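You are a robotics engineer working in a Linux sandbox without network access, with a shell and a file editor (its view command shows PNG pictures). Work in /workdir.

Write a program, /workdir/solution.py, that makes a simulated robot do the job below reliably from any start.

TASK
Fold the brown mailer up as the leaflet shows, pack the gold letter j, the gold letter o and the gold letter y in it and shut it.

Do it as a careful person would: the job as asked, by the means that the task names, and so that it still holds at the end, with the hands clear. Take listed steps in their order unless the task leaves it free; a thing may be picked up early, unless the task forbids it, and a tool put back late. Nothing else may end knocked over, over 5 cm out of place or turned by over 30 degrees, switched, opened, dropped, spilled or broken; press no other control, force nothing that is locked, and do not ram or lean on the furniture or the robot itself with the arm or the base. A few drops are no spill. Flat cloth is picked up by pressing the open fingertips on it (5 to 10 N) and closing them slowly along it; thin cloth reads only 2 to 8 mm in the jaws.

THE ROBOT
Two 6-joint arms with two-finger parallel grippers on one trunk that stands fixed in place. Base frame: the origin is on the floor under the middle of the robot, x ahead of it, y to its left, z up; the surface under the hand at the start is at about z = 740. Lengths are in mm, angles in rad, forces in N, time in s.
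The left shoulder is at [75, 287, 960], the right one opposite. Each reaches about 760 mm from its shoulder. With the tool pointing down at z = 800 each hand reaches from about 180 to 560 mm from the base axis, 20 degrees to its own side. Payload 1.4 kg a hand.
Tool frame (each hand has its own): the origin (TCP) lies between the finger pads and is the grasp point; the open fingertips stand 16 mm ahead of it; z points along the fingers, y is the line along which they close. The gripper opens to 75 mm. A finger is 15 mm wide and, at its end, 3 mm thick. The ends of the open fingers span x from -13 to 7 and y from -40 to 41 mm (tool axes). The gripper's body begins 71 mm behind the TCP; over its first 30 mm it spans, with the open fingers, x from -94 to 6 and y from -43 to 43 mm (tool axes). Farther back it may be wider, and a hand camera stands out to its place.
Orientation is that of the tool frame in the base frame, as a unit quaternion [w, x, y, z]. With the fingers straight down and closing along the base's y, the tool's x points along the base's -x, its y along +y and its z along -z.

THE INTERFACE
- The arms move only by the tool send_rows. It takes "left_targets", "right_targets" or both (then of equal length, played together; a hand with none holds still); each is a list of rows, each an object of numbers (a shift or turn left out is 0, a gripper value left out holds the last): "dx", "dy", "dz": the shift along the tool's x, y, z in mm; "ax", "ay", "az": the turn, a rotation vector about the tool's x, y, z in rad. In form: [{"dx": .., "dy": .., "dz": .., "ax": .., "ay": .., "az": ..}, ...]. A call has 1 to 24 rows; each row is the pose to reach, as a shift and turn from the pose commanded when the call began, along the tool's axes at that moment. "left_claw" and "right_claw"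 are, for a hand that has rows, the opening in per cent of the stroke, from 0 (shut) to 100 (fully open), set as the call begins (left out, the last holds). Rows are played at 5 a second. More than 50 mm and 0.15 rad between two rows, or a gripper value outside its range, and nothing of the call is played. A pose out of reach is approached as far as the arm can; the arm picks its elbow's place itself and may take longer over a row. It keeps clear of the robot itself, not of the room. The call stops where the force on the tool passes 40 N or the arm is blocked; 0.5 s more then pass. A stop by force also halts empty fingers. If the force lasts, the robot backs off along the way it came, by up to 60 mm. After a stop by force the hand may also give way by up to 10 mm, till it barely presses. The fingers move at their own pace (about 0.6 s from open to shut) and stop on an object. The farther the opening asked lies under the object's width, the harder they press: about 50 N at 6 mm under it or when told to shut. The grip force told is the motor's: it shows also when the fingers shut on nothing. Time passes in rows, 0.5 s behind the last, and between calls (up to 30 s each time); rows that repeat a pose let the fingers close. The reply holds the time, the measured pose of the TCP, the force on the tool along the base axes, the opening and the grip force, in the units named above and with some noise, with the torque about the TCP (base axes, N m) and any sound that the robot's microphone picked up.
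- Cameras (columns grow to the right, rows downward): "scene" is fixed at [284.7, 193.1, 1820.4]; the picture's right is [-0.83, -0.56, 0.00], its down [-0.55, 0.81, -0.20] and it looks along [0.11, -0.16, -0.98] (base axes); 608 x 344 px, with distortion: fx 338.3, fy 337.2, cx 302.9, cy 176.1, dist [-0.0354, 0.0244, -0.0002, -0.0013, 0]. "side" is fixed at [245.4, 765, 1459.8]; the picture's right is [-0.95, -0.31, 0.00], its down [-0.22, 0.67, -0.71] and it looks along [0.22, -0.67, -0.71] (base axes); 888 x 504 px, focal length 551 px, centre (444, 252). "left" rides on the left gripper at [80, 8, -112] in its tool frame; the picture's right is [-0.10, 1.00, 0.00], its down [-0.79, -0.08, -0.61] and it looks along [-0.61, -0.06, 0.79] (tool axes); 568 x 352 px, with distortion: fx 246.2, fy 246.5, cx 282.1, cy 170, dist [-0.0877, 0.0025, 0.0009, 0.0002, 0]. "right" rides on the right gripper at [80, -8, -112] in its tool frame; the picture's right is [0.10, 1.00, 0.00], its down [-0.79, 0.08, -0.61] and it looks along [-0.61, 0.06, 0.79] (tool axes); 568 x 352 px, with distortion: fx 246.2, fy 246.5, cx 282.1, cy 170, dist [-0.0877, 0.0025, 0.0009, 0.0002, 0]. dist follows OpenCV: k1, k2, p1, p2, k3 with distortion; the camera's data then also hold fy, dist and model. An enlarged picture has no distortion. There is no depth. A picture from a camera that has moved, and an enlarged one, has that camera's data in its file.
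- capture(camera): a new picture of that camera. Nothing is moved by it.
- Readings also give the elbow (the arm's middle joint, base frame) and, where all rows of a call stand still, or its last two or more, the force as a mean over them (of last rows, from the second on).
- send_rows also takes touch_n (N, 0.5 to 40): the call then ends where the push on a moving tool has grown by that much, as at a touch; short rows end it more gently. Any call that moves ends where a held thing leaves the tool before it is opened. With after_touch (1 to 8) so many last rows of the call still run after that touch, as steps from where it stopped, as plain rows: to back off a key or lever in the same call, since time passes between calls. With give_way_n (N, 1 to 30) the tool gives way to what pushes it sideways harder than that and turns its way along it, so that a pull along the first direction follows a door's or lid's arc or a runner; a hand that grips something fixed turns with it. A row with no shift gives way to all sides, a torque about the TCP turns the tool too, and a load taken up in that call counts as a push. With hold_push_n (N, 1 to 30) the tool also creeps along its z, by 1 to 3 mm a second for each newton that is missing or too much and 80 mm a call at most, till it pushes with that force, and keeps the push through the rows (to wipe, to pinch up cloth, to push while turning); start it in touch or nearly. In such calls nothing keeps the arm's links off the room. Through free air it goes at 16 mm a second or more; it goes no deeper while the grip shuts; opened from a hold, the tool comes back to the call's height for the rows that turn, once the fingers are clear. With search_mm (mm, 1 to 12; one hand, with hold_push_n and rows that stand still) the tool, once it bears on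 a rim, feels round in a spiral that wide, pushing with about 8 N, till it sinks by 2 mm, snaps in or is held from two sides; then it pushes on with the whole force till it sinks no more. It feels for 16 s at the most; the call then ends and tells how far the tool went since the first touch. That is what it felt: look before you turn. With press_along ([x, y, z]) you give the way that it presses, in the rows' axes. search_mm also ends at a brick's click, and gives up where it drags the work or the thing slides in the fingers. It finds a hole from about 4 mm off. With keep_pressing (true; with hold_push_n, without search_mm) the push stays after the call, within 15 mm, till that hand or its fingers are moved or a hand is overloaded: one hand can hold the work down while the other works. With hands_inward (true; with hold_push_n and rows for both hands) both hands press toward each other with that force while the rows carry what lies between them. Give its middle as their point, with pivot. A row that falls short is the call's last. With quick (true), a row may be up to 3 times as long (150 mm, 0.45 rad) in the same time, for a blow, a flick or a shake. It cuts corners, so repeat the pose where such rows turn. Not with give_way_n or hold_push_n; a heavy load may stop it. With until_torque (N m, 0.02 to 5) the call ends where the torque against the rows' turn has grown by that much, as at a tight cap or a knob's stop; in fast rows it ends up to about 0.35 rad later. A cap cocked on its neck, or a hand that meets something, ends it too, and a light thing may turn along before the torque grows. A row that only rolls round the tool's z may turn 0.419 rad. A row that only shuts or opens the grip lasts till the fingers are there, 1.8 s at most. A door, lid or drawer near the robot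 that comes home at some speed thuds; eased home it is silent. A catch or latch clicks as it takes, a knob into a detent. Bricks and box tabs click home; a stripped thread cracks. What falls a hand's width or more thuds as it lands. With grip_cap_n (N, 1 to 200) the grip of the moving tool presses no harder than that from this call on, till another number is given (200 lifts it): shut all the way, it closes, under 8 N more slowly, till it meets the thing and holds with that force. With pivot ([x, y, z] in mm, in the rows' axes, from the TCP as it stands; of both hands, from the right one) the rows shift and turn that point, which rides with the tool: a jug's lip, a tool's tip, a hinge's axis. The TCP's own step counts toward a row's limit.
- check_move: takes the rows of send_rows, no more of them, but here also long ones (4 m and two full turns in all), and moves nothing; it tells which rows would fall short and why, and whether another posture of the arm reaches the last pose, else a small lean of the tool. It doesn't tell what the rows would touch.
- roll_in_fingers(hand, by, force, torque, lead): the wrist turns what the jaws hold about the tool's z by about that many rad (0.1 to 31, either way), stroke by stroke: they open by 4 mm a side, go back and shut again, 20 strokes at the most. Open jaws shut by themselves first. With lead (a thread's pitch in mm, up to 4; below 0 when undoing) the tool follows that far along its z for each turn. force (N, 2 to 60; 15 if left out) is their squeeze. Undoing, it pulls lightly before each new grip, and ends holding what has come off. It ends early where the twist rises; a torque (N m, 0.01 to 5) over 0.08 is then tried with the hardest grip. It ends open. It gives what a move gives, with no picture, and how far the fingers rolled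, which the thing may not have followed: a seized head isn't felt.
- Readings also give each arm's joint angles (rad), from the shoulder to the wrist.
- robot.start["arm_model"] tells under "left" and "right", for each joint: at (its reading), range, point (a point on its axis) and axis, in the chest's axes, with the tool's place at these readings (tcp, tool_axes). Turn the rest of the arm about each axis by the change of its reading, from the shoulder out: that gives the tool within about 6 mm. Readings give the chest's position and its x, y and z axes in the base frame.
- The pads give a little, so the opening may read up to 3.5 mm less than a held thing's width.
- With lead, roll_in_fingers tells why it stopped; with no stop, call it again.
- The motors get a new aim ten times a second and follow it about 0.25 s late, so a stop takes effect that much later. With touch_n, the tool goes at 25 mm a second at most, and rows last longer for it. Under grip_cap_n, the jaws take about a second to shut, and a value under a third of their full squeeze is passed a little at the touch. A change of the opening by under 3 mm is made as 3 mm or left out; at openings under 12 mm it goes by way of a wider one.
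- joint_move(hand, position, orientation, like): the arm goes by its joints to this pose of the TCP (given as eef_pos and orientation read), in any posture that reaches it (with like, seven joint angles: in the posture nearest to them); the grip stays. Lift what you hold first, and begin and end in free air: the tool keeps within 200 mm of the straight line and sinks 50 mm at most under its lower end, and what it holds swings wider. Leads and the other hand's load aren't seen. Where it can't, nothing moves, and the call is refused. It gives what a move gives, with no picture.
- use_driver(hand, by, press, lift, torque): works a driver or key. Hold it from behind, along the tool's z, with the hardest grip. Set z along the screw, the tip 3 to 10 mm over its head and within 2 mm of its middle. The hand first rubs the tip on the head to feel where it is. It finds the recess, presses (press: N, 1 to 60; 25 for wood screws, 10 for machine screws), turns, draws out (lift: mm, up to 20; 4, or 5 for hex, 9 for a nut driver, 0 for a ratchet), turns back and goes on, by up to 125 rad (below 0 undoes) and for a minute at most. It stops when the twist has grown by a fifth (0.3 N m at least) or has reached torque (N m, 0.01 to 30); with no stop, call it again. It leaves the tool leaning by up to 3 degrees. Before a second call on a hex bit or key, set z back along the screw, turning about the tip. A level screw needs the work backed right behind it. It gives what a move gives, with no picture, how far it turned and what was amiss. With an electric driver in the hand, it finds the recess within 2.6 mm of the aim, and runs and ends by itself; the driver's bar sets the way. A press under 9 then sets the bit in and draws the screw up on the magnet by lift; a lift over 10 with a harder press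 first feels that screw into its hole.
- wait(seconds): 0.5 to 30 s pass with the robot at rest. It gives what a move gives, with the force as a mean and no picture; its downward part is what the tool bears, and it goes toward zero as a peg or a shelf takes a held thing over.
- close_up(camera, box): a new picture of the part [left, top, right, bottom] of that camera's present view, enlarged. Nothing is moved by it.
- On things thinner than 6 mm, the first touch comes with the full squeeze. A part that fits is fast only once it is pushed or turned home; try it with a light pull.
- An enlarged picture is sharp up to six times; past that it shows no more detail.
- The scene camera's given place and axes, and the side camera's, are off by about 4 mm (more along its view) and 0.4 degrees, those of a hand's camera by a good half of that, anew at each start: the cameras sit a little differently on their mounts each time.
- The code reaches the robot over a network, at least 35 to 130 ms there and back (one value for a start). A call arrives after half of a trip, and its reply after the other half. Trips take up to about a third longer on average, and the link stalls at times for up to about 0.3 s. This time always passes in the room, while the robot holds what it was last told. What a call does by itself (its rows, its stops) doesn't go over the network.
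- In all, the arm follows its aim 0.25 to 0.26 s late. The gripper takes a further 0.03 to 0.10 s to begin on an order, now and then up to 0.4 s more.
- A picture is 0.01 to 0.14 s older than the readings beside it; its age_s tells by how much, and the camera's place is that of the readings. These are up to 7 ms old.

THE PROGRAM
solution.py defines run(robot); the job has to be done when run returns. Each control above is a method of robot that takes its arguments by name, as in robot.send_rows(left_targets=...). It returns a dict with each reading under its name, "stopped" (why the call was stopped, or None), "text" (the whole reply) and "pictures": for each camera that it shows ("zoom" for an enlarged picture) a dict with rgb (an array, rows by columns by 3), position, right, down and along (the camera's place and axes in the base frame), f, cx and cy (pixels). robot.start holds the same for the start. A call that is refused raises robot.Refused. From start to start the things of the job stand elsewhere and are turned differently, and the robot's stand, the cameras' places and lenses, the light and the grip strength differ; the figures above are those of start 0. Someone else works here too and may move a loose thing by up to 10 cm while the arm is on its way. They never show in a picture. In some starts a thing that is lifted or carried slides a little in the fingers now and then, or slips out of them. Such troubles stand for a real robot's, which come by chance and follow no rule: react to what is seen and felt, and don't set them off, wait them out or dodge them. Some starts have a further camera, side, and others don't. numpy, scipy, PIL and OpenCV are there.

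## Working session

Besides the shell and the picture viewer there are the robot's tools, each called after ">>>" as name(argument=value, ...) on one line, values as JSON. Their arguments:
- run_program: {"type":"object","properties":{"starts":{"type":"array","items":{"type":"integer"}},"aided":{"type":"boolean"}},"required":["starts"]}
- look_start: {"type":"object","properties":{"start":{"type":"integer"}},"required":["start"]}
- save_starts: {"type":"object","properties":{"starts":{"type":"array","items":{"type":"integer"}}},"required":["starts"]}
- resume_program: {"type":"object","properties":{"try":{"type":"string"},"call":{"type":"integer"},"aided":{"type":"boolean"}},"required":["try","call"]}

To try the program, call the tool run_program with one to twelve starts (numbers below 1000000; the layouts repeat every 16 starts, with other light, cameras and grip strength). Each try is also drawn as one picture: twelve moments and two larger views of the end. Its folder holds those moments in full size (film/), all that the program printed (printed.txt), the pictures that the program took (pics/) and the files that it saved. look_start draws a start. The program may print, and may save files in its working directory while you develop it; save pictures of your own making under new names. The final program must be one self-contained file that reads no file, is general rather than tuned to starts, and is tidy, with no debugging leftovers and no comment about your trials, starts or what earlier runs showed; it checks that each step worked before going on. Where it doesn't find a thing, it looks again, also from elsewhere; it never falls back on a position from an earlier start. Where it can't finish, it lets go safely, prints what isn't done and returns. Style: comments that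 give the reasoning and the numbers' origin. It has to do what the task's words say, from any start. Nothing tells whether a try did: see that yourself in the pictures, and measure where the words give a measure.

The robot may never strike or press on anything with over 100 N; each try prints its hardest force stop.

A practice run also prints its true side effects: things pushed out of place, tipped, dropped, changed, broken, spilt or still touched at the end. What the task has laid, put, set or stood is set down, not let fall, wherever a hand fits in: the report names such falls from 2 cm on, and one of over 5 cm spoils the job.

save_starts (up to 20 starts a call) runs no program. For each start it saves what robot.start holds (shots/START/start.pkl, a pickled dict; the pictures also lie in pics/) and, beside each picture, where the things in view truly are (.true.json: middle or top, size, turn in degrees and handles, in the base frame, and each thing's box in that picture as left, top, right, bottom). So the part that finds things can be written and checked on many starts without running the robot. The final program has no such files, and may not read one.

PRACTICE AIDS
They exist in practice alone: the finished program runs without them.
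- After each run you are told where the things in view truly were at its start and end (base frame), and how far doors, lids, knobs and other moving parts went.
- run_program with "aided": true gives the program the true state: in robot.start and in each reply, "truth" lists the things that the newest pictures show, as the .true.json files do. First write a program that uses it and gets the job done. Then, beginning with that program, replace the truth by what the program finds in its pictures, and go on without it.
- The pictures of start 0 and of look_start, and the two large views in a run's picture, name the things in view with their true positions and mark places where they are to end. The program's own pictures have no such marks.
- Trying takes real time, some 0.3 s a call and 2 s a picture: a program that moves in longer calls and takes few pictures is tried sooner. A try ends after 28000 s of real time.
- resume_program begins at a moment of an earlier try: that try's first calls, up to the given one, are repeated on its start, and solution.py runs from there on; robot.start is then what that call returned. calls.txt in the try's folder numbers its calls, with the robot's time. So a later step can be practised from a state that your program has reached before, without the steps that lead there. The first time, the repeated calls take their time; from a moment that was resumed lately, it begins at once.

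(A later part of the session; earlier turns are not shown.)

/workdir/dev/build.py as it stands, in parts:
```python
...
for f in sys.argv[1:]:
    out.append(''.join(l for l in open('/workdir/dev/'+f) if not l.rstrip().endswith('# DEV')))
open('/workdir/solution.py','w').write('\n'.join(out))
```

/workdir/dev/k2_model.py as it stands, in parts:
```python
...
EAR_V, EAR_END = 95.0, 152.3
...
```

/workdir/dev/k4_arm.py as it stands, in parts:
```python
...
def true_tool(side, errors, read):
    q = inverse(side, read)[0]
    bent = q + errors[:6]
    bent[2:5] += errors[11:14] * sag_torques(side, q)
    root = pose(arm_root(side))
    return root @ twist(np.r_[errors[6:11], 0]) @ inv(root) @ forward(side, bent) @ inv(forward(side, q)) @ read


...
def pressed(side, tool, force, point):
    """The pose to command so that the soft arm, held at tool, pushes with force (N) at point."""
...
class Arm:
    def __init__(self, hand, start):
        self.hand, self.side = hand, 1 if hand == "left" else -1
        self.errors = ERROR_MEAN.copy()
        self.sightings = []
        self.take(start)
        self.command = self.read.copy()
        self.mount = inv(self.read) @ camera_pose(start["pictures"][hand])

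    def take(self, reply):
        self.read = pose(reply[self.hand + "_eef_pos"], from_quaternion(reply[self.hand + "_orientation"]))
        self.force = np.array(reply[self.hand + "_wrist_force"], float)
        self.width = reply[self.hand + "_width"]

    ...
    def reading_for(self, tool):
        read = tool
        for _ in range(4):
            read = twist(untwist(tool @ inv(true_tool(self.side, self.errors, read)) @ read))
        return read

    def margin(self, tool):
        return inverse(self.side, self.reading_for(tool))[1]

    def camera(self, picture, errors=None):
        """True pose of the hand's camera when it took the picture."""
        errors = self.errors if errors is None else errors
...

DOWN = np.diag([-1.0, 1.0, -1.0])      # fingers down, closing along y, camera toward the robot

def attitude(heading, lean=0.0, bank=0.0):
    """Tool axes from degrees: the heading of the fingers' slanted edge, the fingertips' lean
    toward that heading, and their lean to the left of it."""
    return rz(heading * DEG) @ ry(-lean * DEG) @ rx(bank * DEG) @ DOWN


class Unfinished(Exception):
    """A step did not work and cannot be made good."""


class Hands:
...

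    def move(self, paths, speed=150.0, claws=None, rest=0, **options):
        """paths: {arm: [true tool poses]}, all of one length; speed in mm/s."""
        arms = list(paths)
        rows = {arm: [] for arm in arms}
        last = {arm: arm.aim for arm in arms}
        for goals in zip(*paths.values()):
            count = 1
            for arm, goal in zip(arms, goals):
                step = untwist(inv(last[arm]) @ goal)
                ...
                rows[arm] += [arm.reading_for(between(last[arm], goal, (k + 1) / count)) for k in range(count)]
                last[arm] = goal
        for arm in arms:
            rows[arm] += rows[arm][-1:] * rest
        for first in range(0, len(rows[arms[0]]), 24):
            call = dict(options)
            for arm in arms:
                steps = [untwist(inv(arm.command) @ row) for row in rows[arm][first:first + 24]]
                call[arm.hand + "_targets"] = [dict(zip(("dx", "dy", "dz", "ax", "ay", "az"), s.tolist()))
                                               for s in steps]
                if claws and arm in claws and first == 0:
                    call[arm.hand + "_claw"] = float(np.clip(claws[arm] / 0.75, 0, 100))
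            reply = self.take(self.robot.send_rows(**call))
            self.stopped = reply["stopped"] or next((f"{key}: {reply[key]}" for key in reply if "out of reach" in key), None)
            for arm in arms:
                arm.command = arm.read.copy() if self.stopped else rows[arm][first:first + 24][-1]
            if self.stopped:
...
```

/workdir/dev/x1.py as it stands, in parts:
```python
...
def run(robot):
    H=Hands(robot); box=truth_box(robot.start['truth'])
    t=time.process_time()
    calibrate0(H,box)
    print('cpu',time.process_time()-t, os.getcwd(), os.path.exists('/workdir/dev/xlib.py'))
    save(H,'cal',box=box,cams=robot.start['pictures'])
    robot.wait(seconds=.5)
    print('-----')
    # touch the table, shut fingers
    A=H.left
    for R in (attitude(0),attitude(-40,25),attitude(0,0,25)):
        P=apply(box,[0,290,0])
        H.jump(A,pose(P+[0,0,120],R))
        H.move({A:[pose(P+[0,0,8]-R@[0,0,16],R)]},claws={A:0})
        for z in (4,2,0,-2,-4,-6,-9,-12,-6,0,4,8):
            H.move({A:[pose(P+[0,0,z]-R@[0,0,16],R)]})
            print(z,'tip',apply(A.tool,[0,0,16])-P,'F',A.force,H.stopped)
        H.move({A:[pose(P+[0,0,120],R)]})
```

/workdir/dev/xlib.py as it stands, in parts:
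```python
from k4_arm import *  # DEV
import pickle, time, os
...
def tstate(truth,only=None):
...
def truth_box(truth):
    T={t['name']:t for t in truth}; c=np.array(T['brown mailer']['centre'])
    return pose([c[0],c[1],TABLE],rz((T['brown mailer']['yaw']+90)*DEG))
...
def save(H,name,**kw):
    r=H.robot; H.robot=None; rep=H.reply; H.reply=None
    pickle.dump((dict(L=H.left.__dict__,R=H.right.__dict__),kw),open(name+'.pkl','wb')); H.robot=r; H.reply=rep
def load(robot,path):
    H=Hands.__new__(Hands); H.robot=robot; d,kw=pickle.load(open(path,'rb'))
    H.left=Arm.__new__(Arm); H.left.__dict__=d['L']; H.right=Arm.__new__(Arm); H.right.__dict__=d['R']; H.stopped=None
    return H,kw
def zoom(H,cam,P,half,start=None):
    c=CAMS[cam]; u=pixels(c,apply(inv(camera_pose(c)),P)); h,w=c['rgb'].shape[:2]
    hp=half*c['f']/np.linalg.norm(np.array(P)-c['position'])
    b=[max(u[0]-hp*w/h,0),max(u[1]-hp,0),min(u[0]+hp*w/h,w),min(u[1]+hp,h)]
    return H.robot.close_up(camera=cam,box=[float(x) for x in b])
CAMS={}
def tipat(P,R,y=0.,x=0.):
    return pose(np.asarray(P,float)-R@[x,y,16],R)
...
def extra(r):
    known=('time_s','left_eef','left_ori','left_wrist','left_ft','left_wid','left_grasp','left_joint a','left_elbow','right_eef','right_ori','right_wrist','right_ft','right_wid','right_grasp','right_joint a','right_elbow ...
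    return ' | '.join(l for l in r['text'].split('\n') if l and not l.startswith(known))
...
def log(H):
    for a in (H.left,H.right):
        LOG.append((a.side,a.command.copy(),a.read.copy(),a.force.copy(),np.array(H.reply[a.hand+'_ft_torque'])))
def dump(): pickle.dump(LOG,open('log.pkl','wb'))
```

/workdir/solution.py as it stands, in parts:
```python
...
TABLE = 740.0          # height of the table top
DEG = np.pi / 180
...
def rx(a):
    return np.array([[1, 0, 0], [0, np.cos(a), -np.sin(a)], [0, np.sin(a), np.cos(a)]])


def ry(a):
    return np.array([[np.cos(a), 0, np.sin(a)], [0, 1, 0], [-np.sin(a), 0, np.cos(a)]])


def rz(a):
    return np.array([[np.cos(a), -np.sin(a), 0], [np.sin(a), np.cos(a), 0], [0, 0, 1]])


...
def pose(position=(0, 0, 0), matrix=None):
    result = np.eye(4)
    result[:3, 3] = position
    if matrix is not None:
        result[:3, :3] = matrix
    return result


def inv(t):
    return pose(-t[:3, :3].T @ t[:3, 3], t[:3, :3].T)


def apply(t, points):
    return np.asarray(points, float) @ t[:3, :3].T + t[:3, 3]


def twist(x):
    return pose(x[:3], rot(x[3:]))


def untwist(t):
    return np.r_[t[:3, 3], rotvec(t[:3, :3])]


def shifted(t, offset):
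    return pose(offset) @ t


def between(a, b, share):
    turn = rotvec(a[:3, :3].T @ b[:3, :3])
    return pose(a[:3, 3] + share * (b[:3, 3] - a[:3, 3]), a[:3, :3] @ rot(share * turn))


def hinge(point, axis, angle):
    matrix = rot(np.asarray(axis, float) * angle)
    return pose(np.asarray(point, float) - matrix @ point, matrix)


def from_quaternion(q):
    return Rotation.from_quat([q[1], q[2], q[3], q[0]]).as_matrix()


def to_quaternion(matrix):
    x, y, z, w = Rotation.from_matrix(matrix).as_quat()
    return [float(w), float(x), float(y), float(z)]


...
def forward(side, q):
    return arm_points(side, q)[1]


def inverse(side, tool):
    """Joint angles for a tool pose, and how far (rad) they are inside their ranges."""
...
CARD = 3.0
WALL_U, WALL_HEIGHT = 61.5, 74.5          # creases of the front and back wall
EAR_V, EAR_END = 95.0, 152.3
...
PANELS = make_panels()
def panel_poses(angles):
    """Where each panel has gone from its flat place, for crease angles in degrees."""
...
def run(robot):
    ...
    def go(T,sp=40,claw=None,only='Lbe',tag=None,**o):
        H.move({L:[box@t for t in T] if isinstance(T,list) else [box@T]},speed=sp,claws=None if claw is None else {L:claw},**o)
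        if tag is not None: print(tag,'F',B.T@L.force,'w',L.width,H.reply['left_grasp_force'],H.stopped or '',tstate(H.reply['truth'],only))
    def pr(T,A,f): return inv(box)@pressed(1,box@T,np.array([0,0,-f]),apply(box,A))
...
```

View /workdir/pics/m.png

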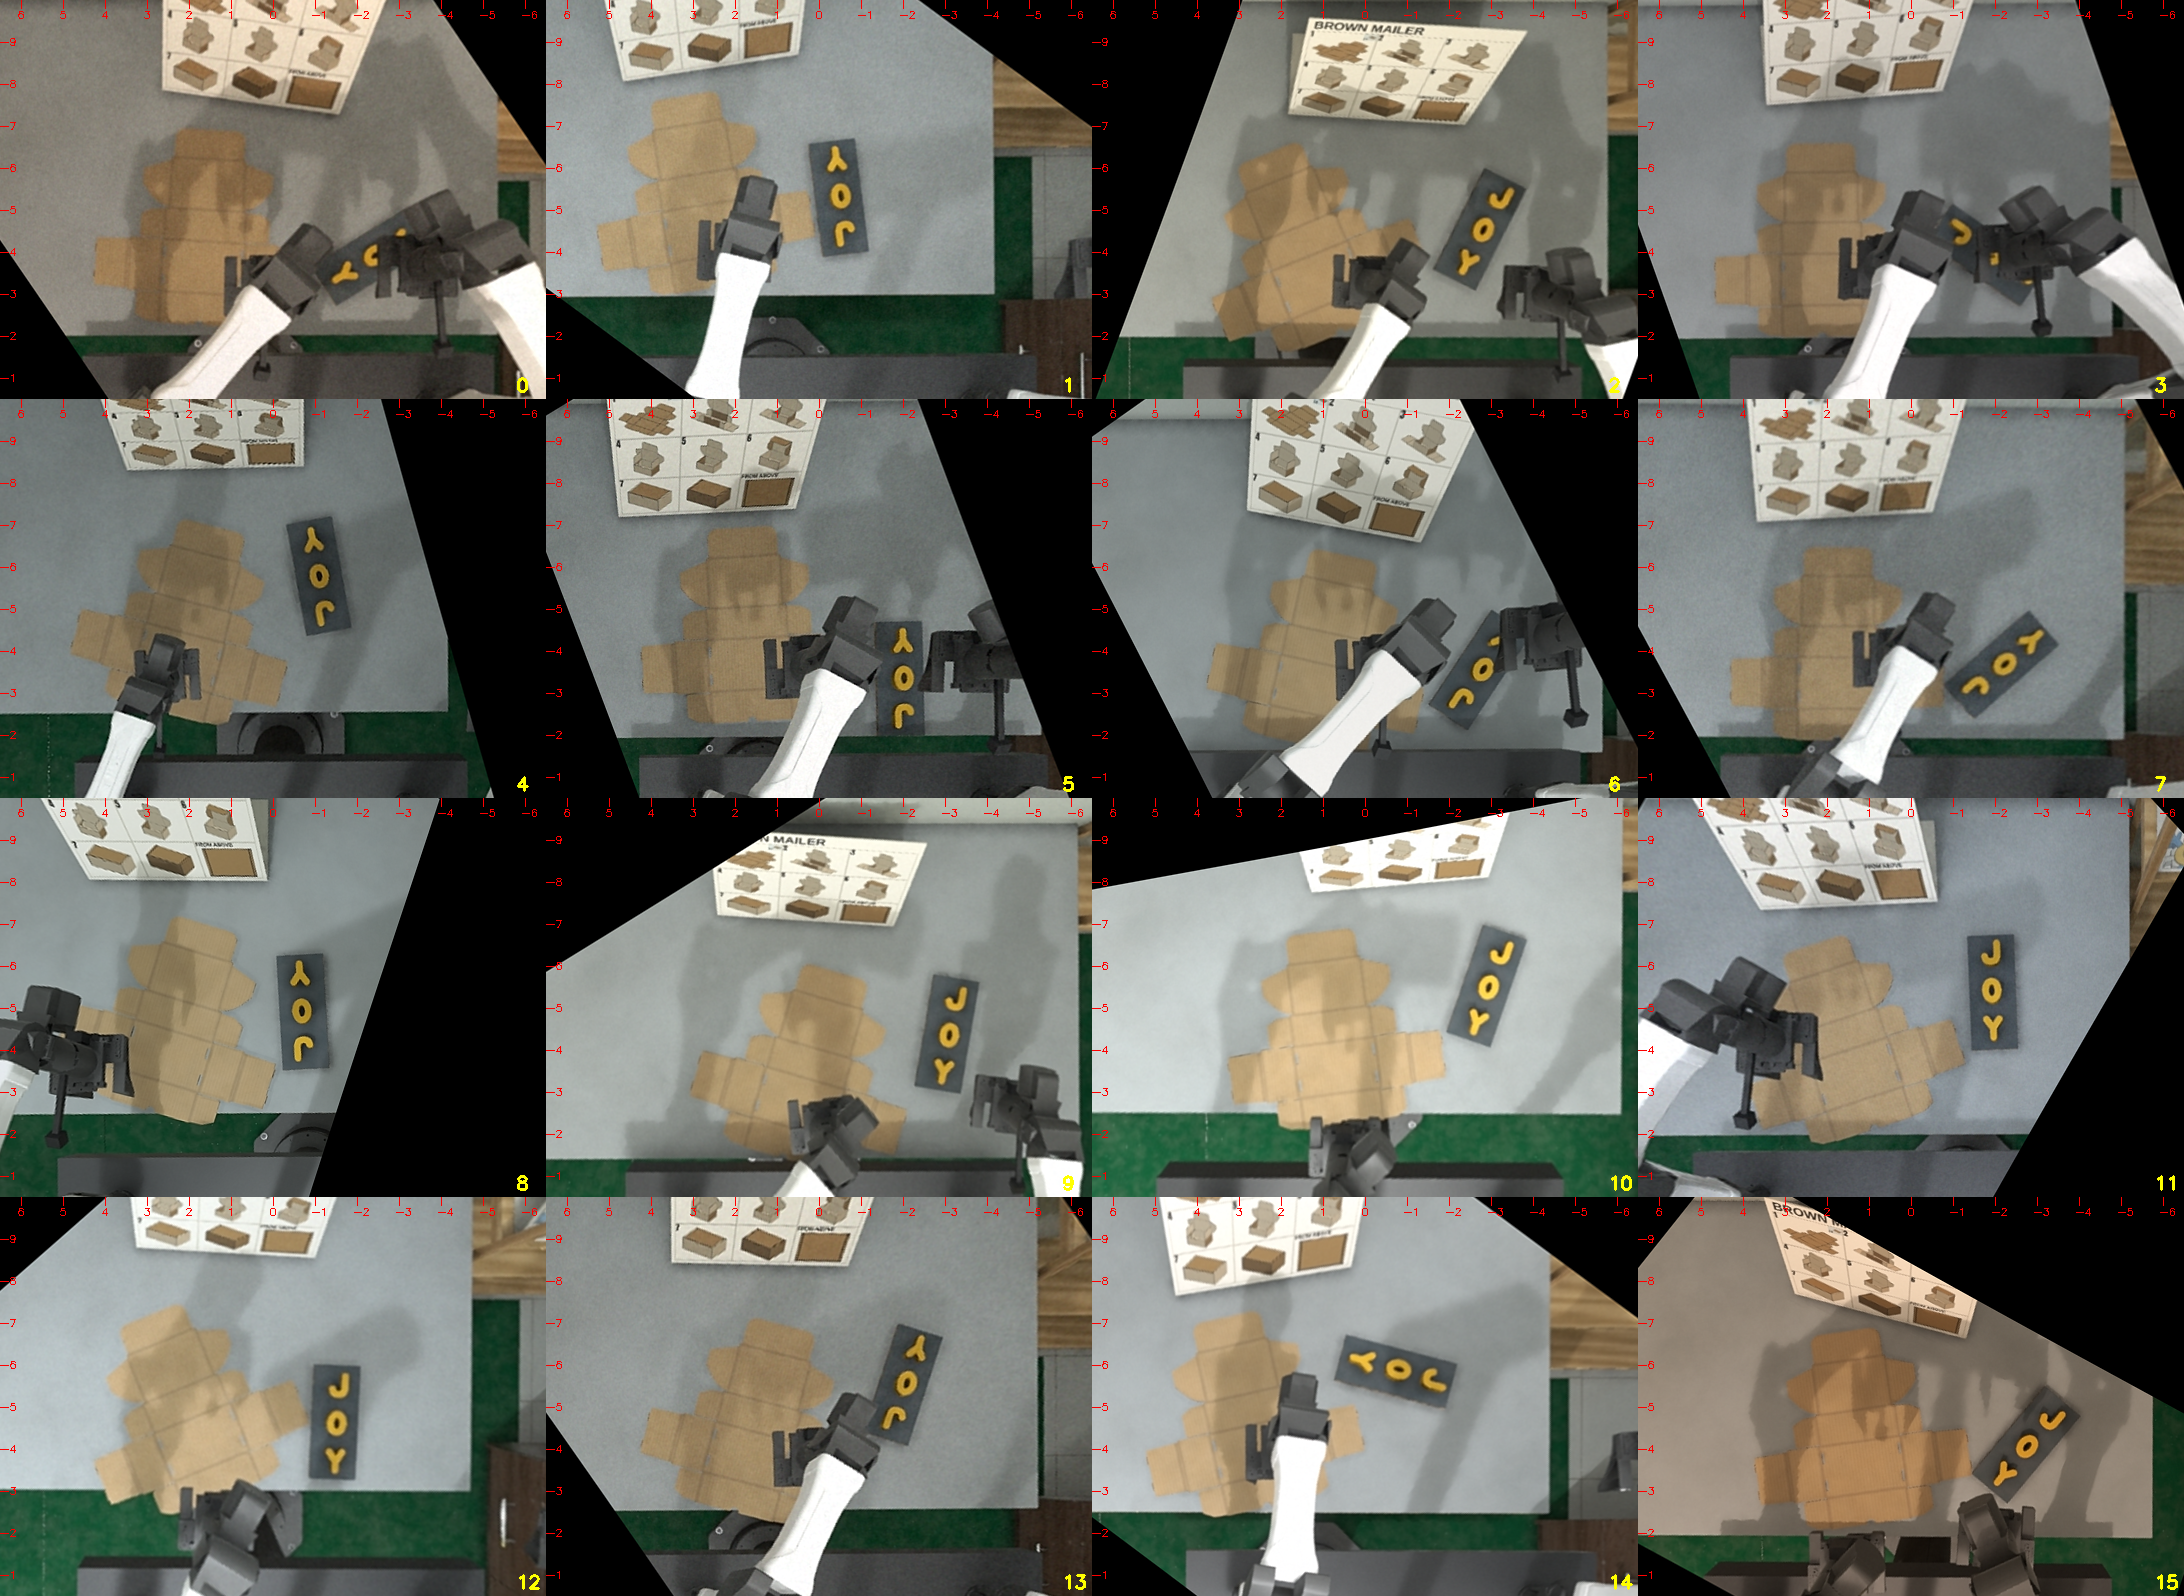

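```bash
cd /workdir
cd dev; python3 - <<'E'
s=open('k4_arm.py').read()
s=s.replace("return rz(heading * DEG) @ ry(-lean * DEG) @ rx(bank * DEG) @ DOWN","return rz(heading * DEG) @ rx(bank * DEG) @ ry(-lean * DEG) @ DOWN")
s=s.replace('''class Unfinished(Exception):''','''def tip_at(point, axes, x=0.0, y=0.0):
    """The tool's pose that puts the fingertips' point (x, y in tool axes) at a place."""
    return pose(np.asarray(point, float) - axes @ [x, y, FINGERTIP], axes)


def beam_clearance(side, tool):
    """Distance that the robot's own check leaves between the hand and the beam that carries the arms."""
    balls = np.array([[85, 18 * side, -150, 53], [-6, -45, -49, 57], [-6, 45, -49, 57], [-55, 13 * side, -59, 113]])
    at = apply(tool, balls[:, :3])
    return (np.hypot(np.maximum(at[:, 0] - 130, 0), np.maximum(np.abs(at[:, 2] - 825) - 25, 0)) - balls[:, 3]).min()


class Unfinished(Exception):''')
s=s.replace('''DOWN = np.diag''','''FINGERTIP = 16.0                       # ahead of the TCP
DOWN = np.diag''')
s=s.replace('''    def margin(self, tool):
        return inverse(self.side, self.reading_for(tool))[1]
''','''    def margin(self, tool):
        """Room to the nearest limit: of a joint in rad, or of the beam in units of 150 mm."""
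        read = self.reading_for(tool)
        return min(inverse(self.side, read)[1], beam_clearance(self.side, read) / 150)
''')
s=s.replace('''    def move(self, paths,''','''    def swing_path(self, arm, tool):
        """Poses from where the hand is to tool, evenly spaced in the joints, so that none is out of range."""
        start, end = (inverse(arm.side, read)[0] for read in (arm.command, arm.reading_for(tool)))
        shares = np.linspace(0, 1, int(np.abs(end - start).max() / 0.25) + 2)[1:-1]
        return [true_tool(arm.side, arm.errors, forward(arm.side, start + k * (end - start))) for k in shares] + [tool]

    def move(self, paths,''')
open('k4_arm.py','w').write(s)
E
cat > k5_job.py <<'E'
from k4_arm import *  # DEV

U, V = np.array([1.0, 0, 0]), np.array([0, 1.0, 0])


def up(tool, height):
    return shifted(tool, [0, 0, height])


def crease_turn(name, degrees):
    """The motion that turns a panel about its crease, with its parent lying flat."""
    _, point, axis, _ = PANELS[name]
    return hinge(np.array([*point, CARD / 2]), (*axis, 0), degrees * DEG)


class Work:
    """Motions of the hands, given in the mailer's frame."""

    def __init__(self, hands, box):
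        self.hands, self.left, self.right = hands, hands.left, hands.right
        self.box = box
        self.angles = {}
        self.note = lambda *a, **k: None  # DEV

    def go(self, arm, tools, speed=100.0, jaws=None, **options):
        tools = tools if isinstance(tools, list) else [tools]
        return self.hands.move({arm: [self.box @ tool for tool in tools]}, speed,
                               None if jaws is None else {arm: jaws}, **options)

    def where(self, arm):
        return inv(self.box) @ arm.tool

    def bearing(self, arm, tool, newtons, point=None):
        """The pose to command so that the hand stays at tool and bears down with that force."""
        tool = self.box @ tool
        point = apply(tool, [0, 0, FINGERTIP]) if point is None else apply(self.box, point)
        return inv(self.box) @ pressed(arm.side, tool, np.array([0, 0, -newtons]), point)

    def travel(self, arm, tool, jaws=None):
        self.hands.move({arm: self.hands.swing_path(arm, self.box @ tool)}, 220,
                        None if jaws is None else {arm: jaws}, grip_cap_n=20)

    def park(self, arm):
        self.travel(arm, inv(self.box) @ pose([170, 540 * arm.side, 1000], attitude(50 * arm.side)))

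    def choose(self, arm, choices, plan):
        """The first choice whose poses all leave the arm some room, or else the one that leaves most."""
        return max(choices, key=lambda choice: min(0.16, *(arm.margin(self.box @ tool) for tool in plan(choice))))

    def hold_down(self, arm, point, heading):
        def plan(lean):
            tool = tip_at(point, attitude(heading, lean), x=6)
            return [up(tool, 70), up(tool, 6), self.bearing(arm, tool, 12)]

        path = plan(self.choose(arm, (40, 50, 30, 20), plan))
        self.travel(arm, path[0], jaws=40)
        self.go(arm, path[1:])
        self.note("hold")  # DEV

    def lift_off(self, arm, height=90):
        self.go(arm, [up(self.where(arm), 4), up(self.where(arm), height)], 150)

    def straddle(self, name, u, length):
        arm, side = self.left, name[1]
        crease = abs(PANELS[name][1][1])
        opening = min(length + 4, 75)
        foot = np.array([u, side * (crease + length - opening), CARD])

        def plan(lean):
            axes = attitude(0, lean, -side * np.degrees(CARD / opening))
            tool = tip_at([u, side * (crease + length), 0], axes, x=6 * np.sign(lean), y=side * opening / 2)
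            near = [shifted(tool, [0, side * out, z]) for out, z in ((3, 70), (3, 8), (3, -1), (-3, -1))]
            return near + [self.bearing(arm, crease_turn(name, a) @ tool, 20, foot) for a in (0, 10, 20, 30, 40, 50)]

        path = plan(self.choose(arm, (15, 22, 30, 38, 8, 0, -8), plan))
        self.travel(arm, path[0], jaws=opening)
        self.go(arm, path[1])
        self.go(arm, path[2:5], 40)
        self.go(arm, path[4], jaws=0, grip_cap_n=7.5, rest=4)
        self.note("grip")  # DEV
        self.go(arm, path[5:], 70)
        self.note("raised", name)  # DEV
        self.go(arm, path[8:5:-1], 100)
        self.go(arm, up(self.where(arm), 2))
        self.go(arm, self.where(arm), jaws=75, rest=1)
        self.lift_off(arm, 70)
        self.angles[name] = 20
        self.note("free", name)  # DEV

    def fold_ear(self, name):
        arm, side = self.left, name[1]
        u = 88 if name[0] == "back ear" else -84

        def plan(choice):
            lean, bank = choice

            def finger(angle, radius=46):
                point = apply(crease_turn(name, angle), [u, side * (EAR_V + radius), -3])
                return tip_at(point, attitude(0, lean, -side * bank * np.clip((130 - angle) / 70, 0, 1)))

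            beside = up(finger(0, 72), 8)
            return ([up(beside, 70), beside, up(finger(0, 50), 8)]
                    + [finger(a) for a in (20, 40, 60, 80, 100, 120, 140, 160, 172, 183, 160, 135, 110, 85, 70)]
                    + [up(finger(70, 55), 50)])

        path = plan(self.choose(arm, [(lean, bank) for bank in (35, 25) for lean in (15, 25, 35, 45, 5, -5)], plan))
        self.travel(arm, path[0], jaws=0)
        self.go(arm, path[1:13], 80)
        self.note("over", name)  # DEV
        self.go(arm, path[13:], 100)
        self.angles[name] = 89
        self.note("free", name)  # DEV

    def ear_grip(self, name, wall_angle, lean, reach=(42, 42)):
        """Tool pose with the jaws on a standing ear."""
        wall = PANELS[name][0]
        u = WALL_U + reach[0]
        point = apply(crease_turn(wall, wall_angle), [u if wall == "back" else -u, name[1] * EAR_V, reach[1]])
        return pose(point, attitude(0, lean))

    def slide(self, arm, tool, goal):
        """Carry the mailer over the table, gripped at tool, until its frame is at goal."""
        start = self.box
        self.hands.move({arm: [between(start, goal, k) @ tool for k in np.linspace(0, 1, 6)[1:]]}, 70, rest=1)
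        self.box = goal
E
cat > dry.py <<'E'
"""Dry run of solution.py on a perfect kinematic robot: reach margins, hand-hand and hand-card clearance."""
import sys,pickle,runpy,os,traceback,builtins
sys.path.insert(0,'/workdir/dev')
from k4_arm import *
def hand_sdf(P,w):
    x,y,z=P.T; a=np.abs(y)-w/2
    th=np.maximum(3+(16-z)*.152,6.5+(-7-z)*.44)
    fin=np.max([-a,(a-th)*.92,z-16,x-7,((-6-x)*71+(z-16)*88)/113,-68-z,-94-x],0)
    box=lambda c,h: np.linalg.norm(np.maximum(np.abs(P-c)-h,0),axis=1)+np.minimum((np.abs(P-c)-h).max(1),0)
    mot=np.maximum(np.hypot(x+44,y)-32,np.abs(z+150)-70)
    return fin,np.min([box([-44,0,-76],[50,45,8]),mot,box([86,0,-120],[16,22,15]),box([30,0,-122],[50,12,7])],0)
def hand_pts(w):
    p=[]
    for s in(1,-1):
        for z in np.arange(16,-69,-7.):
            th=max(3+(16-z)*.152,6.5+(-7-z)*.44)
            for x in np.linspace(max(-6-(16-z)*88/71,-94),7,6): p+=[[x,s*w/2,z],[x,s*(w/2+th),z]]
    p+=[[x,y,z] for x in np.linspace(-94,6,6) for y in(-45,0,45) for z in(-68,-84)]
    p+=[[-44+32*np.cos(a),32*np.sin(a),z] for a in np.arange(8)*.785 for z in np.arange(-90,-230,-20)]
    p+=[[x,y,z] for x in(20,45,70,102) for y in(-20,20) for z in(-105,-135)]
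    return np.array(p)
def samples(c):
    c=np.array(c,np.float32); g=np.array([(u,v) for u in np.arange(c[:,0].min(),c[:,0].max(),4) for v in np.arange(c[:,1].min(),c[:,1].max(),4) if cv2.pointPolygonTest(c,(float(u),float(v)),False)>=0])
    e=np.concatenate([np.linspace(a,b,int(np.linalg.norm(b-a)/3)+2) for a,b in zip(c,np.roll(c,-1,0))])
    g=np.r_[g,e]; return np.c_[g,np.full(len(g),1.5)]
SAMP={n:samples(p[3]) for n,p in PANELS.items()}
class Refused(Exception): pass
WORST={}
class Fake:
    Refused=Refused; dry=True; work=None
    def __init__(s,start,reads):
        s.start=start; s.T=reads; s.n=0; s.w={'left':75,'right':75}
    def rep(s):
        s.n+=1
        r=dict(stopped=None,text='',truth=[],pictures={c:p for c,p in s.start['pictures'].items()},time_s=s.n); r['pictures']['zoom']=r['pictures']['scene']
        for h,T in s.T.items():
            r.update({h+'_eef_pos':T[:3,3].tolist(),h+'_orientation':to_quaternion(T[:3,:3]),h+'_wrist_force':[0,0,0],h+'_ft_torque':[0,0,0],h+'_width':s.w[h],h+'_grasp_force':0})
        return r
    def flag(s,kind,val,info=''):
        fr=tuple(f.lineno for f in traceback.extract_stack() if f.filename.endswith('solution.py') and f.name not in('move','go','travel','run','<module>'))
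        nm=[f.name for f in traceback.extract_stack() if f.filename.endswith('solution.py') and f.name not in('move','go')][-1]
        k=(getattr(s,'stage',''),nm,fr[-1:],kind)
        if k not in WORST or val<WORST[k][0]: WORST[k]=(val,s.n,info)
    def chk(s,h,T):
        side=1 if h=='left' else -1; oh='left' if h=='right' else 'right'
        q,m=inverse(side,T); b=beam_clearance(side,T); o=s.T[oh]; w=np.array([[-46,0,z] for z in(-160,-178,-195)])
        d=np.linalg.norm(apply(T,w)[:,None]-apply(o,w)[None],axis=2).min()-135
        if m<.07: s.flag(h[0]+' joint',m*100,q.round(2))
        if b<5: s.flag(h[0]+' beam',b)
        if d<10: s.flag(h[0]+' wrists',d)
        W=s.work
        if W is None: return
        A,B=(W.left,W.right) if side>0 else (W.right,W.left)
        Tt,Ot=true_tool(side,A.errors,T),true_tool(-side,B.errors,o)
        if np.linalg.norm(Tt[:3,3]-Ot[:3,3])<400:
            d=np.min(hand_sdf(apply(inv(Ot)@Tt,hand_pts(s.w[h])),s.w[oh]))
            if d<12: s.flag(h[0]+' hands',d)
        P=apply(Tt,hand_pts(s.w[h])); low=P[hand_pts(s.w[h])[:,2]<-30][:,2].min()-TABLE
        if low<5: s.flag(h[0]+' table',low)
        if os.environ.get('CARD'):
            for n,M in panel_poses(W.angles).items():
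                if n=='floor' or abs(M[2,2]-1)<1e-6 and abs(M[2,3])<1e-3: continue
                P=apply(inv(Tt)@W.box@M,SAMP[n]); f,bd=hand_sdf(P,s.w[h]); f=np.where(P[:,2]>-12,99,f)
                d=min(f.min(),bd.min())
                if d<1.5: s.flag(h[0]+' card '+str(n),d)
    def joint_move(s,hand,position,orientation):
        s.T[hand]=pose(position,from_quaternion(orientation)); s.chk(hand,s.T[hand]); return s.rep()
    def send_rows(s,**k):
        T0=dict(s.T); hs=[h for h in s.T if h+'_targets' in k]
        for h in hs:
            if h+'_claw' in k: s.w[h]=k[h+'_claw']*.75
        for i in range(len(k[hs[0]+'_targets'])):
            for h in hs:
                row=k[h+'_targets'][i]; s.T[h]=T0[h]@twist(np.array([row.get(a,0) for a in('dx','dy','dz','ax','ay','az')],float))
            for h in hs: s.chk(h,s.T[h])
        return s.rep()
    def __getattr__(s,n): return lambda **k:s.rep()
st=pickle.load(open(f'/workdir/shots/{sys.argv[1]}/start.pkl','rb'))
d=pickle.load(open(sys.argv[2],'rb'))[0]
os.chdir('/tmp'); sys.stdout=open(os.devnull,'w')
F=Fake(st,{'left':d['L']['command'],'right':d['R']['command']})
runpy.run_path('/workdir/solution.py')['run'](F)
for k,v in WORST.items(): print('!!',k[0],k[1],*k[2],k[3],'%.0f'%v[0],'call',v[1],v[2],file=sys.stderr)
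print('dry ok, calls',F.n,file=sys.stderr)
E
python3 - <<'E'
s=open('/workdir/dev/xlib.py').read()
s=s.replace("from k4_arm import *","from k5_job import *").replace("def tipat","def _tipat")
s+='''
CODE={'front':'F','back':'B','lid':'Lid','tuck':'Tk','front ear':'fe','back ear':'be','outer':'o','rim':'t','inner':'i','wing':'w'}
def code(n): return CODE[n] if isinstance(n,str) and n in CODE else n if isinstance(n,str) else ('L' if n[1]>0 else 'R')+CODE[n[0]]
def begin(robot,path):
    H,kw=load(robot,path); CAMS.update(kw['cams']); W=Work(H,kw['box']); W.angles=kw.get('angles',{})
    if getattr(robot,'dry',0) is True: robot.work=W
    W.calls=kw.get('calls',38)
    class Count:
        def __getattr__(s,n):
            f=getattr(robot,n)
            if not callable(f) or n=='Refused': return f
            def g(**k):
                W.calls+=1; r=f(**k)
                for h in('left','right'):
                    if h+'_targets' in k: W.last=h
                if 'click' in r['text'].lower() or r['stopped'] or 'out of reach' in r['text']: print('  *',W.calls,extra(r)[:160])
                return r
            return g
    H.robot=Count()
    def note(tag,*names,arm=None):
        a=arm or getattr(H,W.last); names=' '.join(code(n) for n in names)
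        print(tag,a.hand[0],'tip',apply(W.where(a),[0,0,16]).round(),'F',(W.box[:3,:3].T@a.force).round(),'w',a.width,tstate(H.reply['truth'],names) if names else '')
    W.note=note
    return W
def keep(W,name):
    save(W.hands,name,box=W.box,cams=CAMS,angles=W.angles,calls=W.calls); print('== kept',name,'call',W.calls)
def truebox(W):
    r=W.hands.robot.capture(camera='scene')
    if r['truth']:
        b=truth_box(r['truth']); print('box off',untwist(inv(W.box)@b)[[0,1,5]]*[1,1,57.3],tstate(r['truth'])); W.box=b
def snap(W,P=(0,0,40),half=150,cam='side'):
    r=zoom(W.hands,cam,apply(W.box,P),half); print('snap',tstate(r['truth']))
'''
open('/workdir/dev/xlib.py','w').write(s)
E
cat > x6.py <<'E'
from xlib import *  # DEV
def run(robot):
    W=begin(robot,'/workdir/runs/005_start10/cal.pkl'); L,R=W.left,W.right
    W.hold_down(R,[0,-235,3],80)
    n=('back ear',1); W.straddle(n,90,57.3); W.fold_ear(n)
    W.lift_off(R)
    g=W.ear_grip(n,0,15); W.travel(L,up(g,70),jaws=30); W.go(L,g); W.go(L,g,jaws=0,grip_cap_n=25,rest=4); W.note('pinch',n)
    W.slide(L,g,pose([368,200,TABLE])); W.note('slid','box',n,'back')
    W.go(L,g,jaws=30,rest=1); W.lift_off(L); truebox(W)
    keep(W,'a')
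    W.hold_down(R,[0,-240,3],80)
    for n in (('front ear',1),('back ear',-1),('front ear',-1)):
        robot.stage=code(n)
        W.straddle(n,90 if n[0]=='back ear' else -82,57.3); W.fold_ear(n)
    W.straddle(('inner',1),0,72.4)
    W.lift_off(R); W.park(R)
    W.straddle(('inner',-1),0,72.4)
    truebox(W); keep(W,'b'); snap(W,half=200)
E
cat > mk.sh <<'E'
#!/bin/bash
# mk.sh xN.py [pkl]: build a dev solution (keeps DEV notes) and dry-run it
cd /workdir/dev; cat $(ls k[0-9]_*.py) xlib.py $1 | grep -v '^from [kx][0-9l].*# DEV$' > ../solution.py
python3 dry.py ${START:-10} ${2:-$(grep -o "/workdir/runs/[^']*pkl" $1 | head -1)}
E
chmod +x mk.sh; sed -i 's/        robot.stage=code(n)/        W.stage=code(n)/' x6.py; sed -i "s/k=(getattr(s,'stage',''),/k=(getattr(s.work,'stage',''),/" dry.py; time ./mk.sh x6.py
```

```text
!!  g 685 l table -21 call 6 
!! Lfe g 685 l table 1 call 28 
!! Rbe g 685 l table -20 call 40 
!! Rbe g 685 l wrists -75 call 46 
!! Rbe g 685 l hands -8 call 46 
!! Rfe g 685 l table -11 call 75 
!! Rfe g 685 l wrists -53 call 58 
!! Rfe g 685 l hands -10 call 58 
dry ok, calls 82

real	0m5.593s
user	0m5.182s
sys	0m0.258s
```

```bash
cd /workdir/dev; python3 - <<'E'
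s=open('dry.py').read()
s=s.replace("not in('move','go','travel','run','<module>')","not in('move','go','g','travel','run','<module>')").replace("f.name not in('move','go')]","f.name not in('move','go','g')]")
s=s.replace("        if low<5: s.flag(h[0]+' table',low)","        if low<5 and apply(Tt,[0,0,16])[2]>TABLE-2.5: s.flag(h[0]+' table',low)")
open('dry.py','w').write(s)
s=open('k5_job.py').read()
a=s.index("    def choose"); b=s.index("    def hold_down")
s=s[:a]+'''    def choose(self, arm, choices, plan):
        """The first choice whose poses all leave the arm some room, or else the one that leaves most."""
        other = (self.right if arm is self.left else self.left).aim
        best = (-np.inf, None)
        for choice in choices:
            room = min(min(arm.margin(self.box @ tool), wrist_clearance(self.box @ tool, other) / 150)
                       for tool in plan(choice))
            best = max(best, (room, choice), key=lambda entry: entry[0])
            if room > 0.15:
                break
        return best[1]

'''+s[b:]
s=s.replace('''    def fold_ear(self, name):
        arm, side = self.left, name[1]''','''    def fold_ear(self, arm, name):
        side = name[1]''')
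s=s.replace("lean, bank = choice","lean, bank, end_bank = choice")
s=s.replace("-side * bank * np.clip((130 - angle) / 70, 0, 1)","-side * np.interp(angle, (60, 130), (bank, end_bank))")
s=s.replace("path = plan(self.choose(arm, [(lean, bank) for bank in (35, 25) for lean in (15, 25, 35, 45, 5, -5)], plan))",
"path = plan(self.choose(arm, [(lean, *banks) for banks in ((35, 10), (25, 0), (40, 40))\n                                      for lean in (15, 25, 35, 5, -5)], plan))")
s=s.replace('''        def plan(lean):
            tool = tip_at(point, attitude(heading, lean), x=6)
            return [up(tool, 70), up(tool, 6), self.bearing(arm, tool, 12)]

        path = plan(self.choose(arm, (40, 50, 30, 20), plan))''','''        def plan(lean):
            tool = tip_at(point, attitude(heading, lean), x=6)
            return [up(tool, 70), up(tool, 6), self.bearing(arm, tool, 12)]

        path = plan(self.choose(arm, (35, 42, 25, 15, 5), plan))''')
open('k5_job.py','w').write(s)
s=open('k4_arm.py').read()
s=s.replace('''class Unfinished(Exception):''','''def wrist_clearance(one, other):
    """Distance to spare before the robot's own check stops the two wrists, 135 mm apart."""
    axis = [[-46, 0, z] for z in (-160, -178, -195)]
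    return np.linalg.norm(apply(one, axis)[:, None] - apply(other, axis), axis=2).min() - 135


class Unfinished(Exception):''')
open('k4_arm.py','w').write(s)
E
cat > x6.py <<'E'
from xlib import *  # DEV
def run(robot):
    W=begin(robot,'/workdir/runs/005_start10/cal.pkl'); L,R=W.left,W.right
    goal=pose([368,200,TABLE])
    if os.environ.get('BOX'): b=eval(os.environ['BOX']); W.box=pose([b[0],b[1],TABLE],rz(b[2]*DEG)); goal=pose([max(b[0],340),max(b[1]+15,200),TABLE])
    W.hold_down(R,[0,-235,3],60)
    n=('back ear',1); W.straddle(n,90,57.3); W.fold_ear(L,n)
    W.lift_off(R)
    g=W.ear_grip(n,0,15); W.travel(L,up(g,70),jaws=30); W.go(L,g); W.go(L,g,jaws=0,grip_cap_n=25,rest=4); W.note('pinch',n)
    W.slide(L,g,goal); W.note('slid','box',n,'back')
    W.go(L,g,jaws=30,rest=1); W.lift_off(L); truebox(W)
    keep(W,'a')
    W.hold_down(R,[-35,-235,3],40)
    for n in (('front ear',1),('back ear',-1)):
        W.stage=code(n)
        W.straddle(n,90 if n[0]=='back ear' else -82,57.3); W.fold_ear(L,n)
    W.stage='inner'
    W.straddle(('inner',1),0,72.4)
    W.lift_off(R); W.park(R)
    W.straddle(('inner',-1),0,72.4)
    n=('front ear',-1); W.stage=code(n); W.straddle(n,-82,57.3)
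    W.hold_down(L,[20,50,3],-60); W.fold_ear(R,n); W.lift_off(L)
    truebox(W); keep(W,'b'); snap(W,half=200)
E
./mk.sh x6.py; for b in 452,265,9 282,52,-16 394,278,13 412,170,22; do echo $b; BOX=$b python3 dry.py 10 ../runs/005_start10/cal.pkl; done
```

```text
452,265,9
282,52,-16
394,278,13
412,170,22!! Rbe travel 600 l joint -8 call 45 [-0.7  1.4  0.2  1.6 -0.5 -0.7]
!! Rbe travel 600 l hands 7 call 45 
!! Rbe fold_ear 601 l joint -5 call 46 [-0.7  1.4  0.2  1.6 -0.5 -0.7]
!! Rbe fold_ear 601 l hands -11 call 46 
!! Rfe fold_ear 601 r hands 11 call 80 
dry ok, calls 85
!! Rbe fold_ear 601 l hands -4 call 46 
dry ok, calls 85
!!  hold_down 549 r beam -6 call 1 
!!  lift_off 553 r beam -6 call 14 
!! Rbe straddle 570 l hands 12 call 38 
!! Rbe travel 600 l hands -22 call 45 
!! Rbe fold_ear 601 l wrists -6 call 46 
!! Rbe fold_ear 601 l hands -21 call 46 
!! Rfe straddle 573 l beam -2 call 72 
!! Rfe straddle 575 l beam -1 call 73 
!! Rfe fold_ear 601 r hands -1 call 80 
!! Rfe fold_ear 603 r hands 3 call 81 
dry ok, calls 85
!! Rbe fold_ear 601 l hands 5 call 46 
dry ok, calls 85
!! Rbe travel 600 l joint 1 call 45 [-0.7  1.3  0.4  1.3 -0.6 -0.6]
!! Rbe fold_ear 601 l joint 3 call 46 [-0.7  1.3  0.5  1.3 -0.6 -0.6]
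!! Rbe fold_ear 601 l hands -7 call 46 
dry ok, calls 85
```

```bash
cd /workdir/dev; python3 - <<'E'
s=open('k5_job.py').read()
a=s.index("    def hold_down"); b=s.index("    def lift_off")
s=s[:a]+'''    def hold_down(self, arm, point):
        def plan(choice):
            tool = tip_at(point, attitude(0, choice[0], -arm.side * choice[1]), x=5 * np.sign(choice[0]))
            return [up(tool, 70), up(tool, 8), self.bearing(arm, up(tool, 2), 12)]

        path = plan(self.choose(arm, [(lean, bank) for bank in (40, 25, 10) for lean in (10, 22, 34, 0, -12)], plan))
        self.travel(arm, path[0], jaws=0)
        self.go(arm, path[1:])
        self.note("hold")  # DEV

'''+s[b:]
a=s.index("    def fold_ear"); b=s.index("    def ear_grip")
s=s[:a]+'''    def fold_ear(self, arm, name):
        side = name[1]
        u = 88 if name[0] == "back ear" else -84

        def plan(choice):
            lean, bank, end_bank = choice

            def finger(angle, radius, below, up_finger=0):
                axes = attitude(0, lean, -side * np.interp(angle, (60, 130), (bank, end_bank)))
                point = apply(crease_turn(name, angle), [u, side * (EAR_V + radius), CARD / 2 - below])
                return tip_at(point + up_finger * axes[:, 2], axes)

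            scoop = [finger(a, EAR_END - EAR_V, 0, 12) for a in (15, 25, 35, 45, 55)]
            beside = shifted(scoop[0], [0, side * 14, 0])
            return ([up(beside, 70), beside] + scoop
                    + [finger(a, 45, 4.5) for a in (75, 100, 120, 140, 160, 172, 183, 160, 135, 110, 85, 70)]
                    + [up(finger(70, 52, 4.5), 50)])

        path = plan(self.choose(arm, [(lean, *banks) for banks in ((22, 0), (12, -10), (40, 40))
                                      for lean in (15, 25, 35, 5, -5)], plan))
        self.travel(arm, path[0], jaws=0)
        self.go(arm, path[1:7], 70)
        self.note("scooped", name)  # DEV
        self.go(arm, path[7:14], 80, rest=1)
        self.note("over", name)  # DEV
        self.go(arm, path[14:], 100)
        self.angles[name] = 89
        self.note("free", name)  # DEV

'''+s[b:]
open('k5_job.py','w').write(s)
s=open('x6.py').read()
s=s.replace("[0,-235,3],60)","[0,-235,3])").replace("[-35,-235,3],40)","[0,-235,3])").replace("[20,50,3],-60)","[20,60,3])").replace("max(b[0],340)","max(b[0],350)")
open('x6.py','w').write(s)
E
./mk.sh x6.py 2>&1; for b in 452,265,9 282,52,-16 394,278,13 412,170,22; do echo $b; BOX=$b python3 dry.py 10 ../runs/005_start10/cal.pkl 2>&1; done
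```

```text
dry ok, calls 89
452,265,9
dry ok, calls 89
282,52,-16
!!  hold_down 549 r beam 3 call 1 
dry ok, calls 89
394,278,13
dry ok, calls 89
412,170,22
dry ok, calls 89
```

>>> resume_program(try="runs/005_start10", call=38, aided=true)

```text
start 10: the program ran to its end; ended at 244 s after 89 calls; force stops 1, the hardest at 40 N; side effects: none; picture: runs/019_start10/film.png
truly, at the start (base frame, mm): brown mailer middle [358.0, 60.0, 741.0], turned -82.0 degrees; gold letter j middle [638.0, -323.0, 757.0], turned -109.0 degrees; brown mailer inside top [362.0, 60.0, 743.0], turned -82.0 degrees; gold letter o middle [554.0, -295.0, 757.0], turned -109.0 degrees; gold letter y middle [471.0, -267.0, 757.0], turned -109.0 degrees; brown mailer front wall middle [260.0, 46.0, 741.0], turned to 0.0 degrees (shut 90.0, open 0.0); brown mailer right front ear middle [278.0, -75.0, 741.0], turned to 0.0 degrees (shut 90.0, open 0.0); brown mailer right outer wall middle [376.0, -75.0, 741.0], turned to 0.0 degrees (shut 90.0, open 0.0); brown mailer left front ear middle [245.0, 168.0, 741.0], turned to -0.0 degrees (shut 90.0, open 0.0); brown mailer right wall top middle [382.0, -116.0, 741.0], turned to 0.0 degrees (shut 90.0, open 0.0); brown mailer left outer wall middle [340.0, 194.0, 741.0], turned to 0.0 degrees (shut 90.0, open 0.0); brown mailer back wall middle [456.0, 73.0, 741.0], turned to -0.0 degrees (shut 90.0, open 0.0); brown mailer right back ear middle [471.0, -49.0, 741.0], turned to 0.0 degrees (shut 90.0, open 0.0); brown mailer right inner wall middle [387.0, -156.0, 741.0], turned to 0.0 degrees (shut 90.0, open 0.0); brown mailer left wall top middle [335.0, 235.0, 741.0], turned to 0.0 degrees (shut 90.0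, open 0.0); brown mailer left back ear middle [439.0, 194.0, 741.0], turned to 0.0 degrees (shut 90.0, open 0.0)
truly, at the end (base frame, mm): brown mailer middle [375.0, 201.0, 742.0], turned -89.0 degrees; gold letter j middle [638.0, -323.0, 757.0], turned -109.0 degrees; brown mailer inside top [379.0, 201.0, 743.0], turned -89.0 degrees; gold letter o middle [554.0, -295.0, 757.0], turned -109.0 degrees; gold letter y middle [471.0, -267.0, 757.0], turned -109.0 degrees; brown mailer left back ear middle [471.0, 297.0, 769.0], turned to 90.5 degrees (shut 90.0, open 0.0); brown mailer left outer wall middle [372.0, 336.0, 742.0], turned to 0.1 degrees (shut 90.0, open 0.0); brown mailer left wall top middle [371.0, 377.0, 742.0], turned to -0.9 degrees (shut 90.0, open 0.0); brown mailer back wall middle [474.0, 203.0, 742.0], turned to -0.0 degrees (shut 90.0, open 0.0); brown mailer right front ear middle [280.0, 77.0, 750.0], turned to 18.5 degrees (shut 90.0, open 0.0); brown mailer left front ear middle [275.0, 321.0, 747.0], turned to 10.3 degrees (shut 90.0, open 0.0); brown mailer left inner wall middle [370.0, 415.0, 754.0], turned to 20.4 degrees (shut 90.0, open 0.0); brown mailer front wall middle [276.0, 198.0, 742.0], turned to 0.2 degrees (shut 90.0, open 0.0); brown mailer right outer wall middle [378.0, 65.0, 742.0], turned to 0.1 degrees (shut 90.0, open 0.0); brown mailer right wall top middle [379.0, 24.0, 742.0], turned to -0.3 degrees (shut 90.0, open 0.0); brown mailer right inner wall middle [380.0, -14.0, 755.0], turned to 21.2 degrees (shut 90.0, open 0.0)
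truly, parts that move: brown mailer front wall turns from 90 (shut) to 0 (open) degrees: 0 at the start, -0.1 to 0.4 on the way, 0.2 at the end; brown mailer right front ear turns from 90 (shut) to 0 (open) degrees: 0 at the start, 0 to 50 on the way, 18.5 at the end; brown mailer right outer wall turns from 90 (shut) to 0 (open) degrees: 0 at the start, -0.1 to 0.4 on the way, 0.1 at the end; brown mailer left front ear turns from 90 (shut) to 0 (open) degrees: -0 at the start, -0 to 50.4 on the way, 10.3 at the end; brown mailer right wall top turns from 90 (shut) to 0 (open) degrees: 0 at the start, -1.6 to 0.6 on the way, -0.3 at the end; brown mailer left outer wall turns from 90 (shut) to 0 (open) degrees: 0 at the start, -0.1 to 0.2 on the way, 0.1 at the end; brown mailer back wall turns from 90 (shut) to 0 (open) degrees: -0 at the start, -0.2 to 0.1 on the way, -0 at the end; brown mailer right back ear turns from 90 (shut) to 0 (open) degrees: 0 at the start, 0 to 50.5 on the way, 14.4 at the end
 0.] w 0.0 Lbe=172
free l tip [ 86. 119.  94.] F [-0. -1. -2.] w 0.0 Lbe=90
pinch l tip [107.  97.  27.] F [-1.  0. -1.] w 2.2 Lbe=90
slid l tip [109.  94.  28.] F [-0. -0.  0.] w 2.2 box[370, 197, 742] y0 t0 B=0 Lbe=90
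box off [ 2. -3.  0.] box[370, 197, 742] y0 t0 B=-0 Lbe=90 Lfe=0 Li=-0 Lid=0 Lo=0 Lt=-0 Lw=0 Ri=0 Tk=-0
== kept a call 61
hold r tip [  -7. -250.   13.] F [-0. -1.  1.] w 0.0 
grip l tip [-82. 126.   2.] F [ 0.  0. 20.] w 57.0 
raised l tip [-82. 111.  23.] F [-0.  1. 20.] w 53.3 Lfe=50
  * 70 stopped in row 2 (left hand): the held thing left the tool; the commanded pose is now the measured one
free l tip [-86. 132.  86.] F [ 0.  0. -1.] w 75.1 Lfe=10
  * 74 stops so far: 1, the hardest at 40 N | stopped in row 7 (left hand): the force on the tool passed its limit at 40 N (the readings are from after the stop); the 
scooped l tip [-83. 160.  10.] F [-1.  1.  2.] w 30.0 Lfe=10
over l tip [-83.  48.   5.] F [1. 1. 0.] w 30.0 Lfe=10
free l tip [-87. 115.  97.] F [ 0.  0. -1.] w 30.0 Lfe=10
grip l tip [  94. -127.    2.] F [ 1. -1. 20.] w 56.2 
raised l tip [  94. -114.   25.] F [ 1.  0. 19.] w 52.9 Rbe=50
free l tip [  93. -131.   87.] F [-0.  0. -1.] w 75.1 Rbe=16
scooped l tip [  89. -127.   33.] F [ 3. -3. -2.] w 8.9 Rbe=14
over l tip [ 89. -51.   7.] F [-0.  1.  2.] w 0.0 Rbe=14
free l tip [  86. -115.   96.] F [-4.  2. -0.] w 0.0 Rbe=14
grip l tip [  6. 225.   5.] F [-0.  1. 20.] w 60.3 
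raised l tip [  8. 204.  35.] F [ 0.  1. 21.] w 59.9 Li=51
  * 96 stops so far: 1, the hardest at 40 N | stopped in row 3 (left hand): the held thing left the tool; the commanded pose is now the measured one
free l tip [  3. 218.  90.] F [-0.  1. -2.] w 74.4 Li=20
grip l tip [   6. -219.    3.] F [-1. -2. 18.] w 68.8 
raised l tip [   4. -201.   29.] F [ 0. -1. 19.] w 68.5 Ri=50
free l tip [   6. -219.   88.] F [ 3. -2. -1.] w 75.1 Ri=22
grip l tip [ -86. -126.    2.] F [ 0. -1. 18.] w 55.1 
raised l tip [ -86. -114.   25.] F [ 2.  2. 18.] w 52.9 Rfe=50
free l tip [ -89. -132.   86.] F [-1.  1. -1.] w 74.7 Rfe=18
hold l tip [28. 67. 10.] F [-1.  3. 15.] w 15.5 
scooped r tip [ -70. -115.   96.] F [ 1. -0. -1.] w 0.0 Rfe=18
over r tip [-66. -40.  74.] F [-0. -1. -0.] w 0.0 Rfe=18
free r tip [ -70. -117.  155.] F [-1.  0. -1.] w 0.0 Rfe=18
box off [5. 4. 1.] box[375, 201, 742] y1 t0 B=-0 F=0 Lbe=90 Lfe=10 Li=20 Lo=0 Lt=-1 Rfe=18 Ri=21 Ro=0 Rt=-0
== kept b call 126
snap box[375, 201, 742] y1 t0 B=-0 F=0 Lbe=90 Lfe=10 Li=20 Lo=0 Lt=-1 Rfe=18 Ri=21 Ro=0 Rt=-0
```

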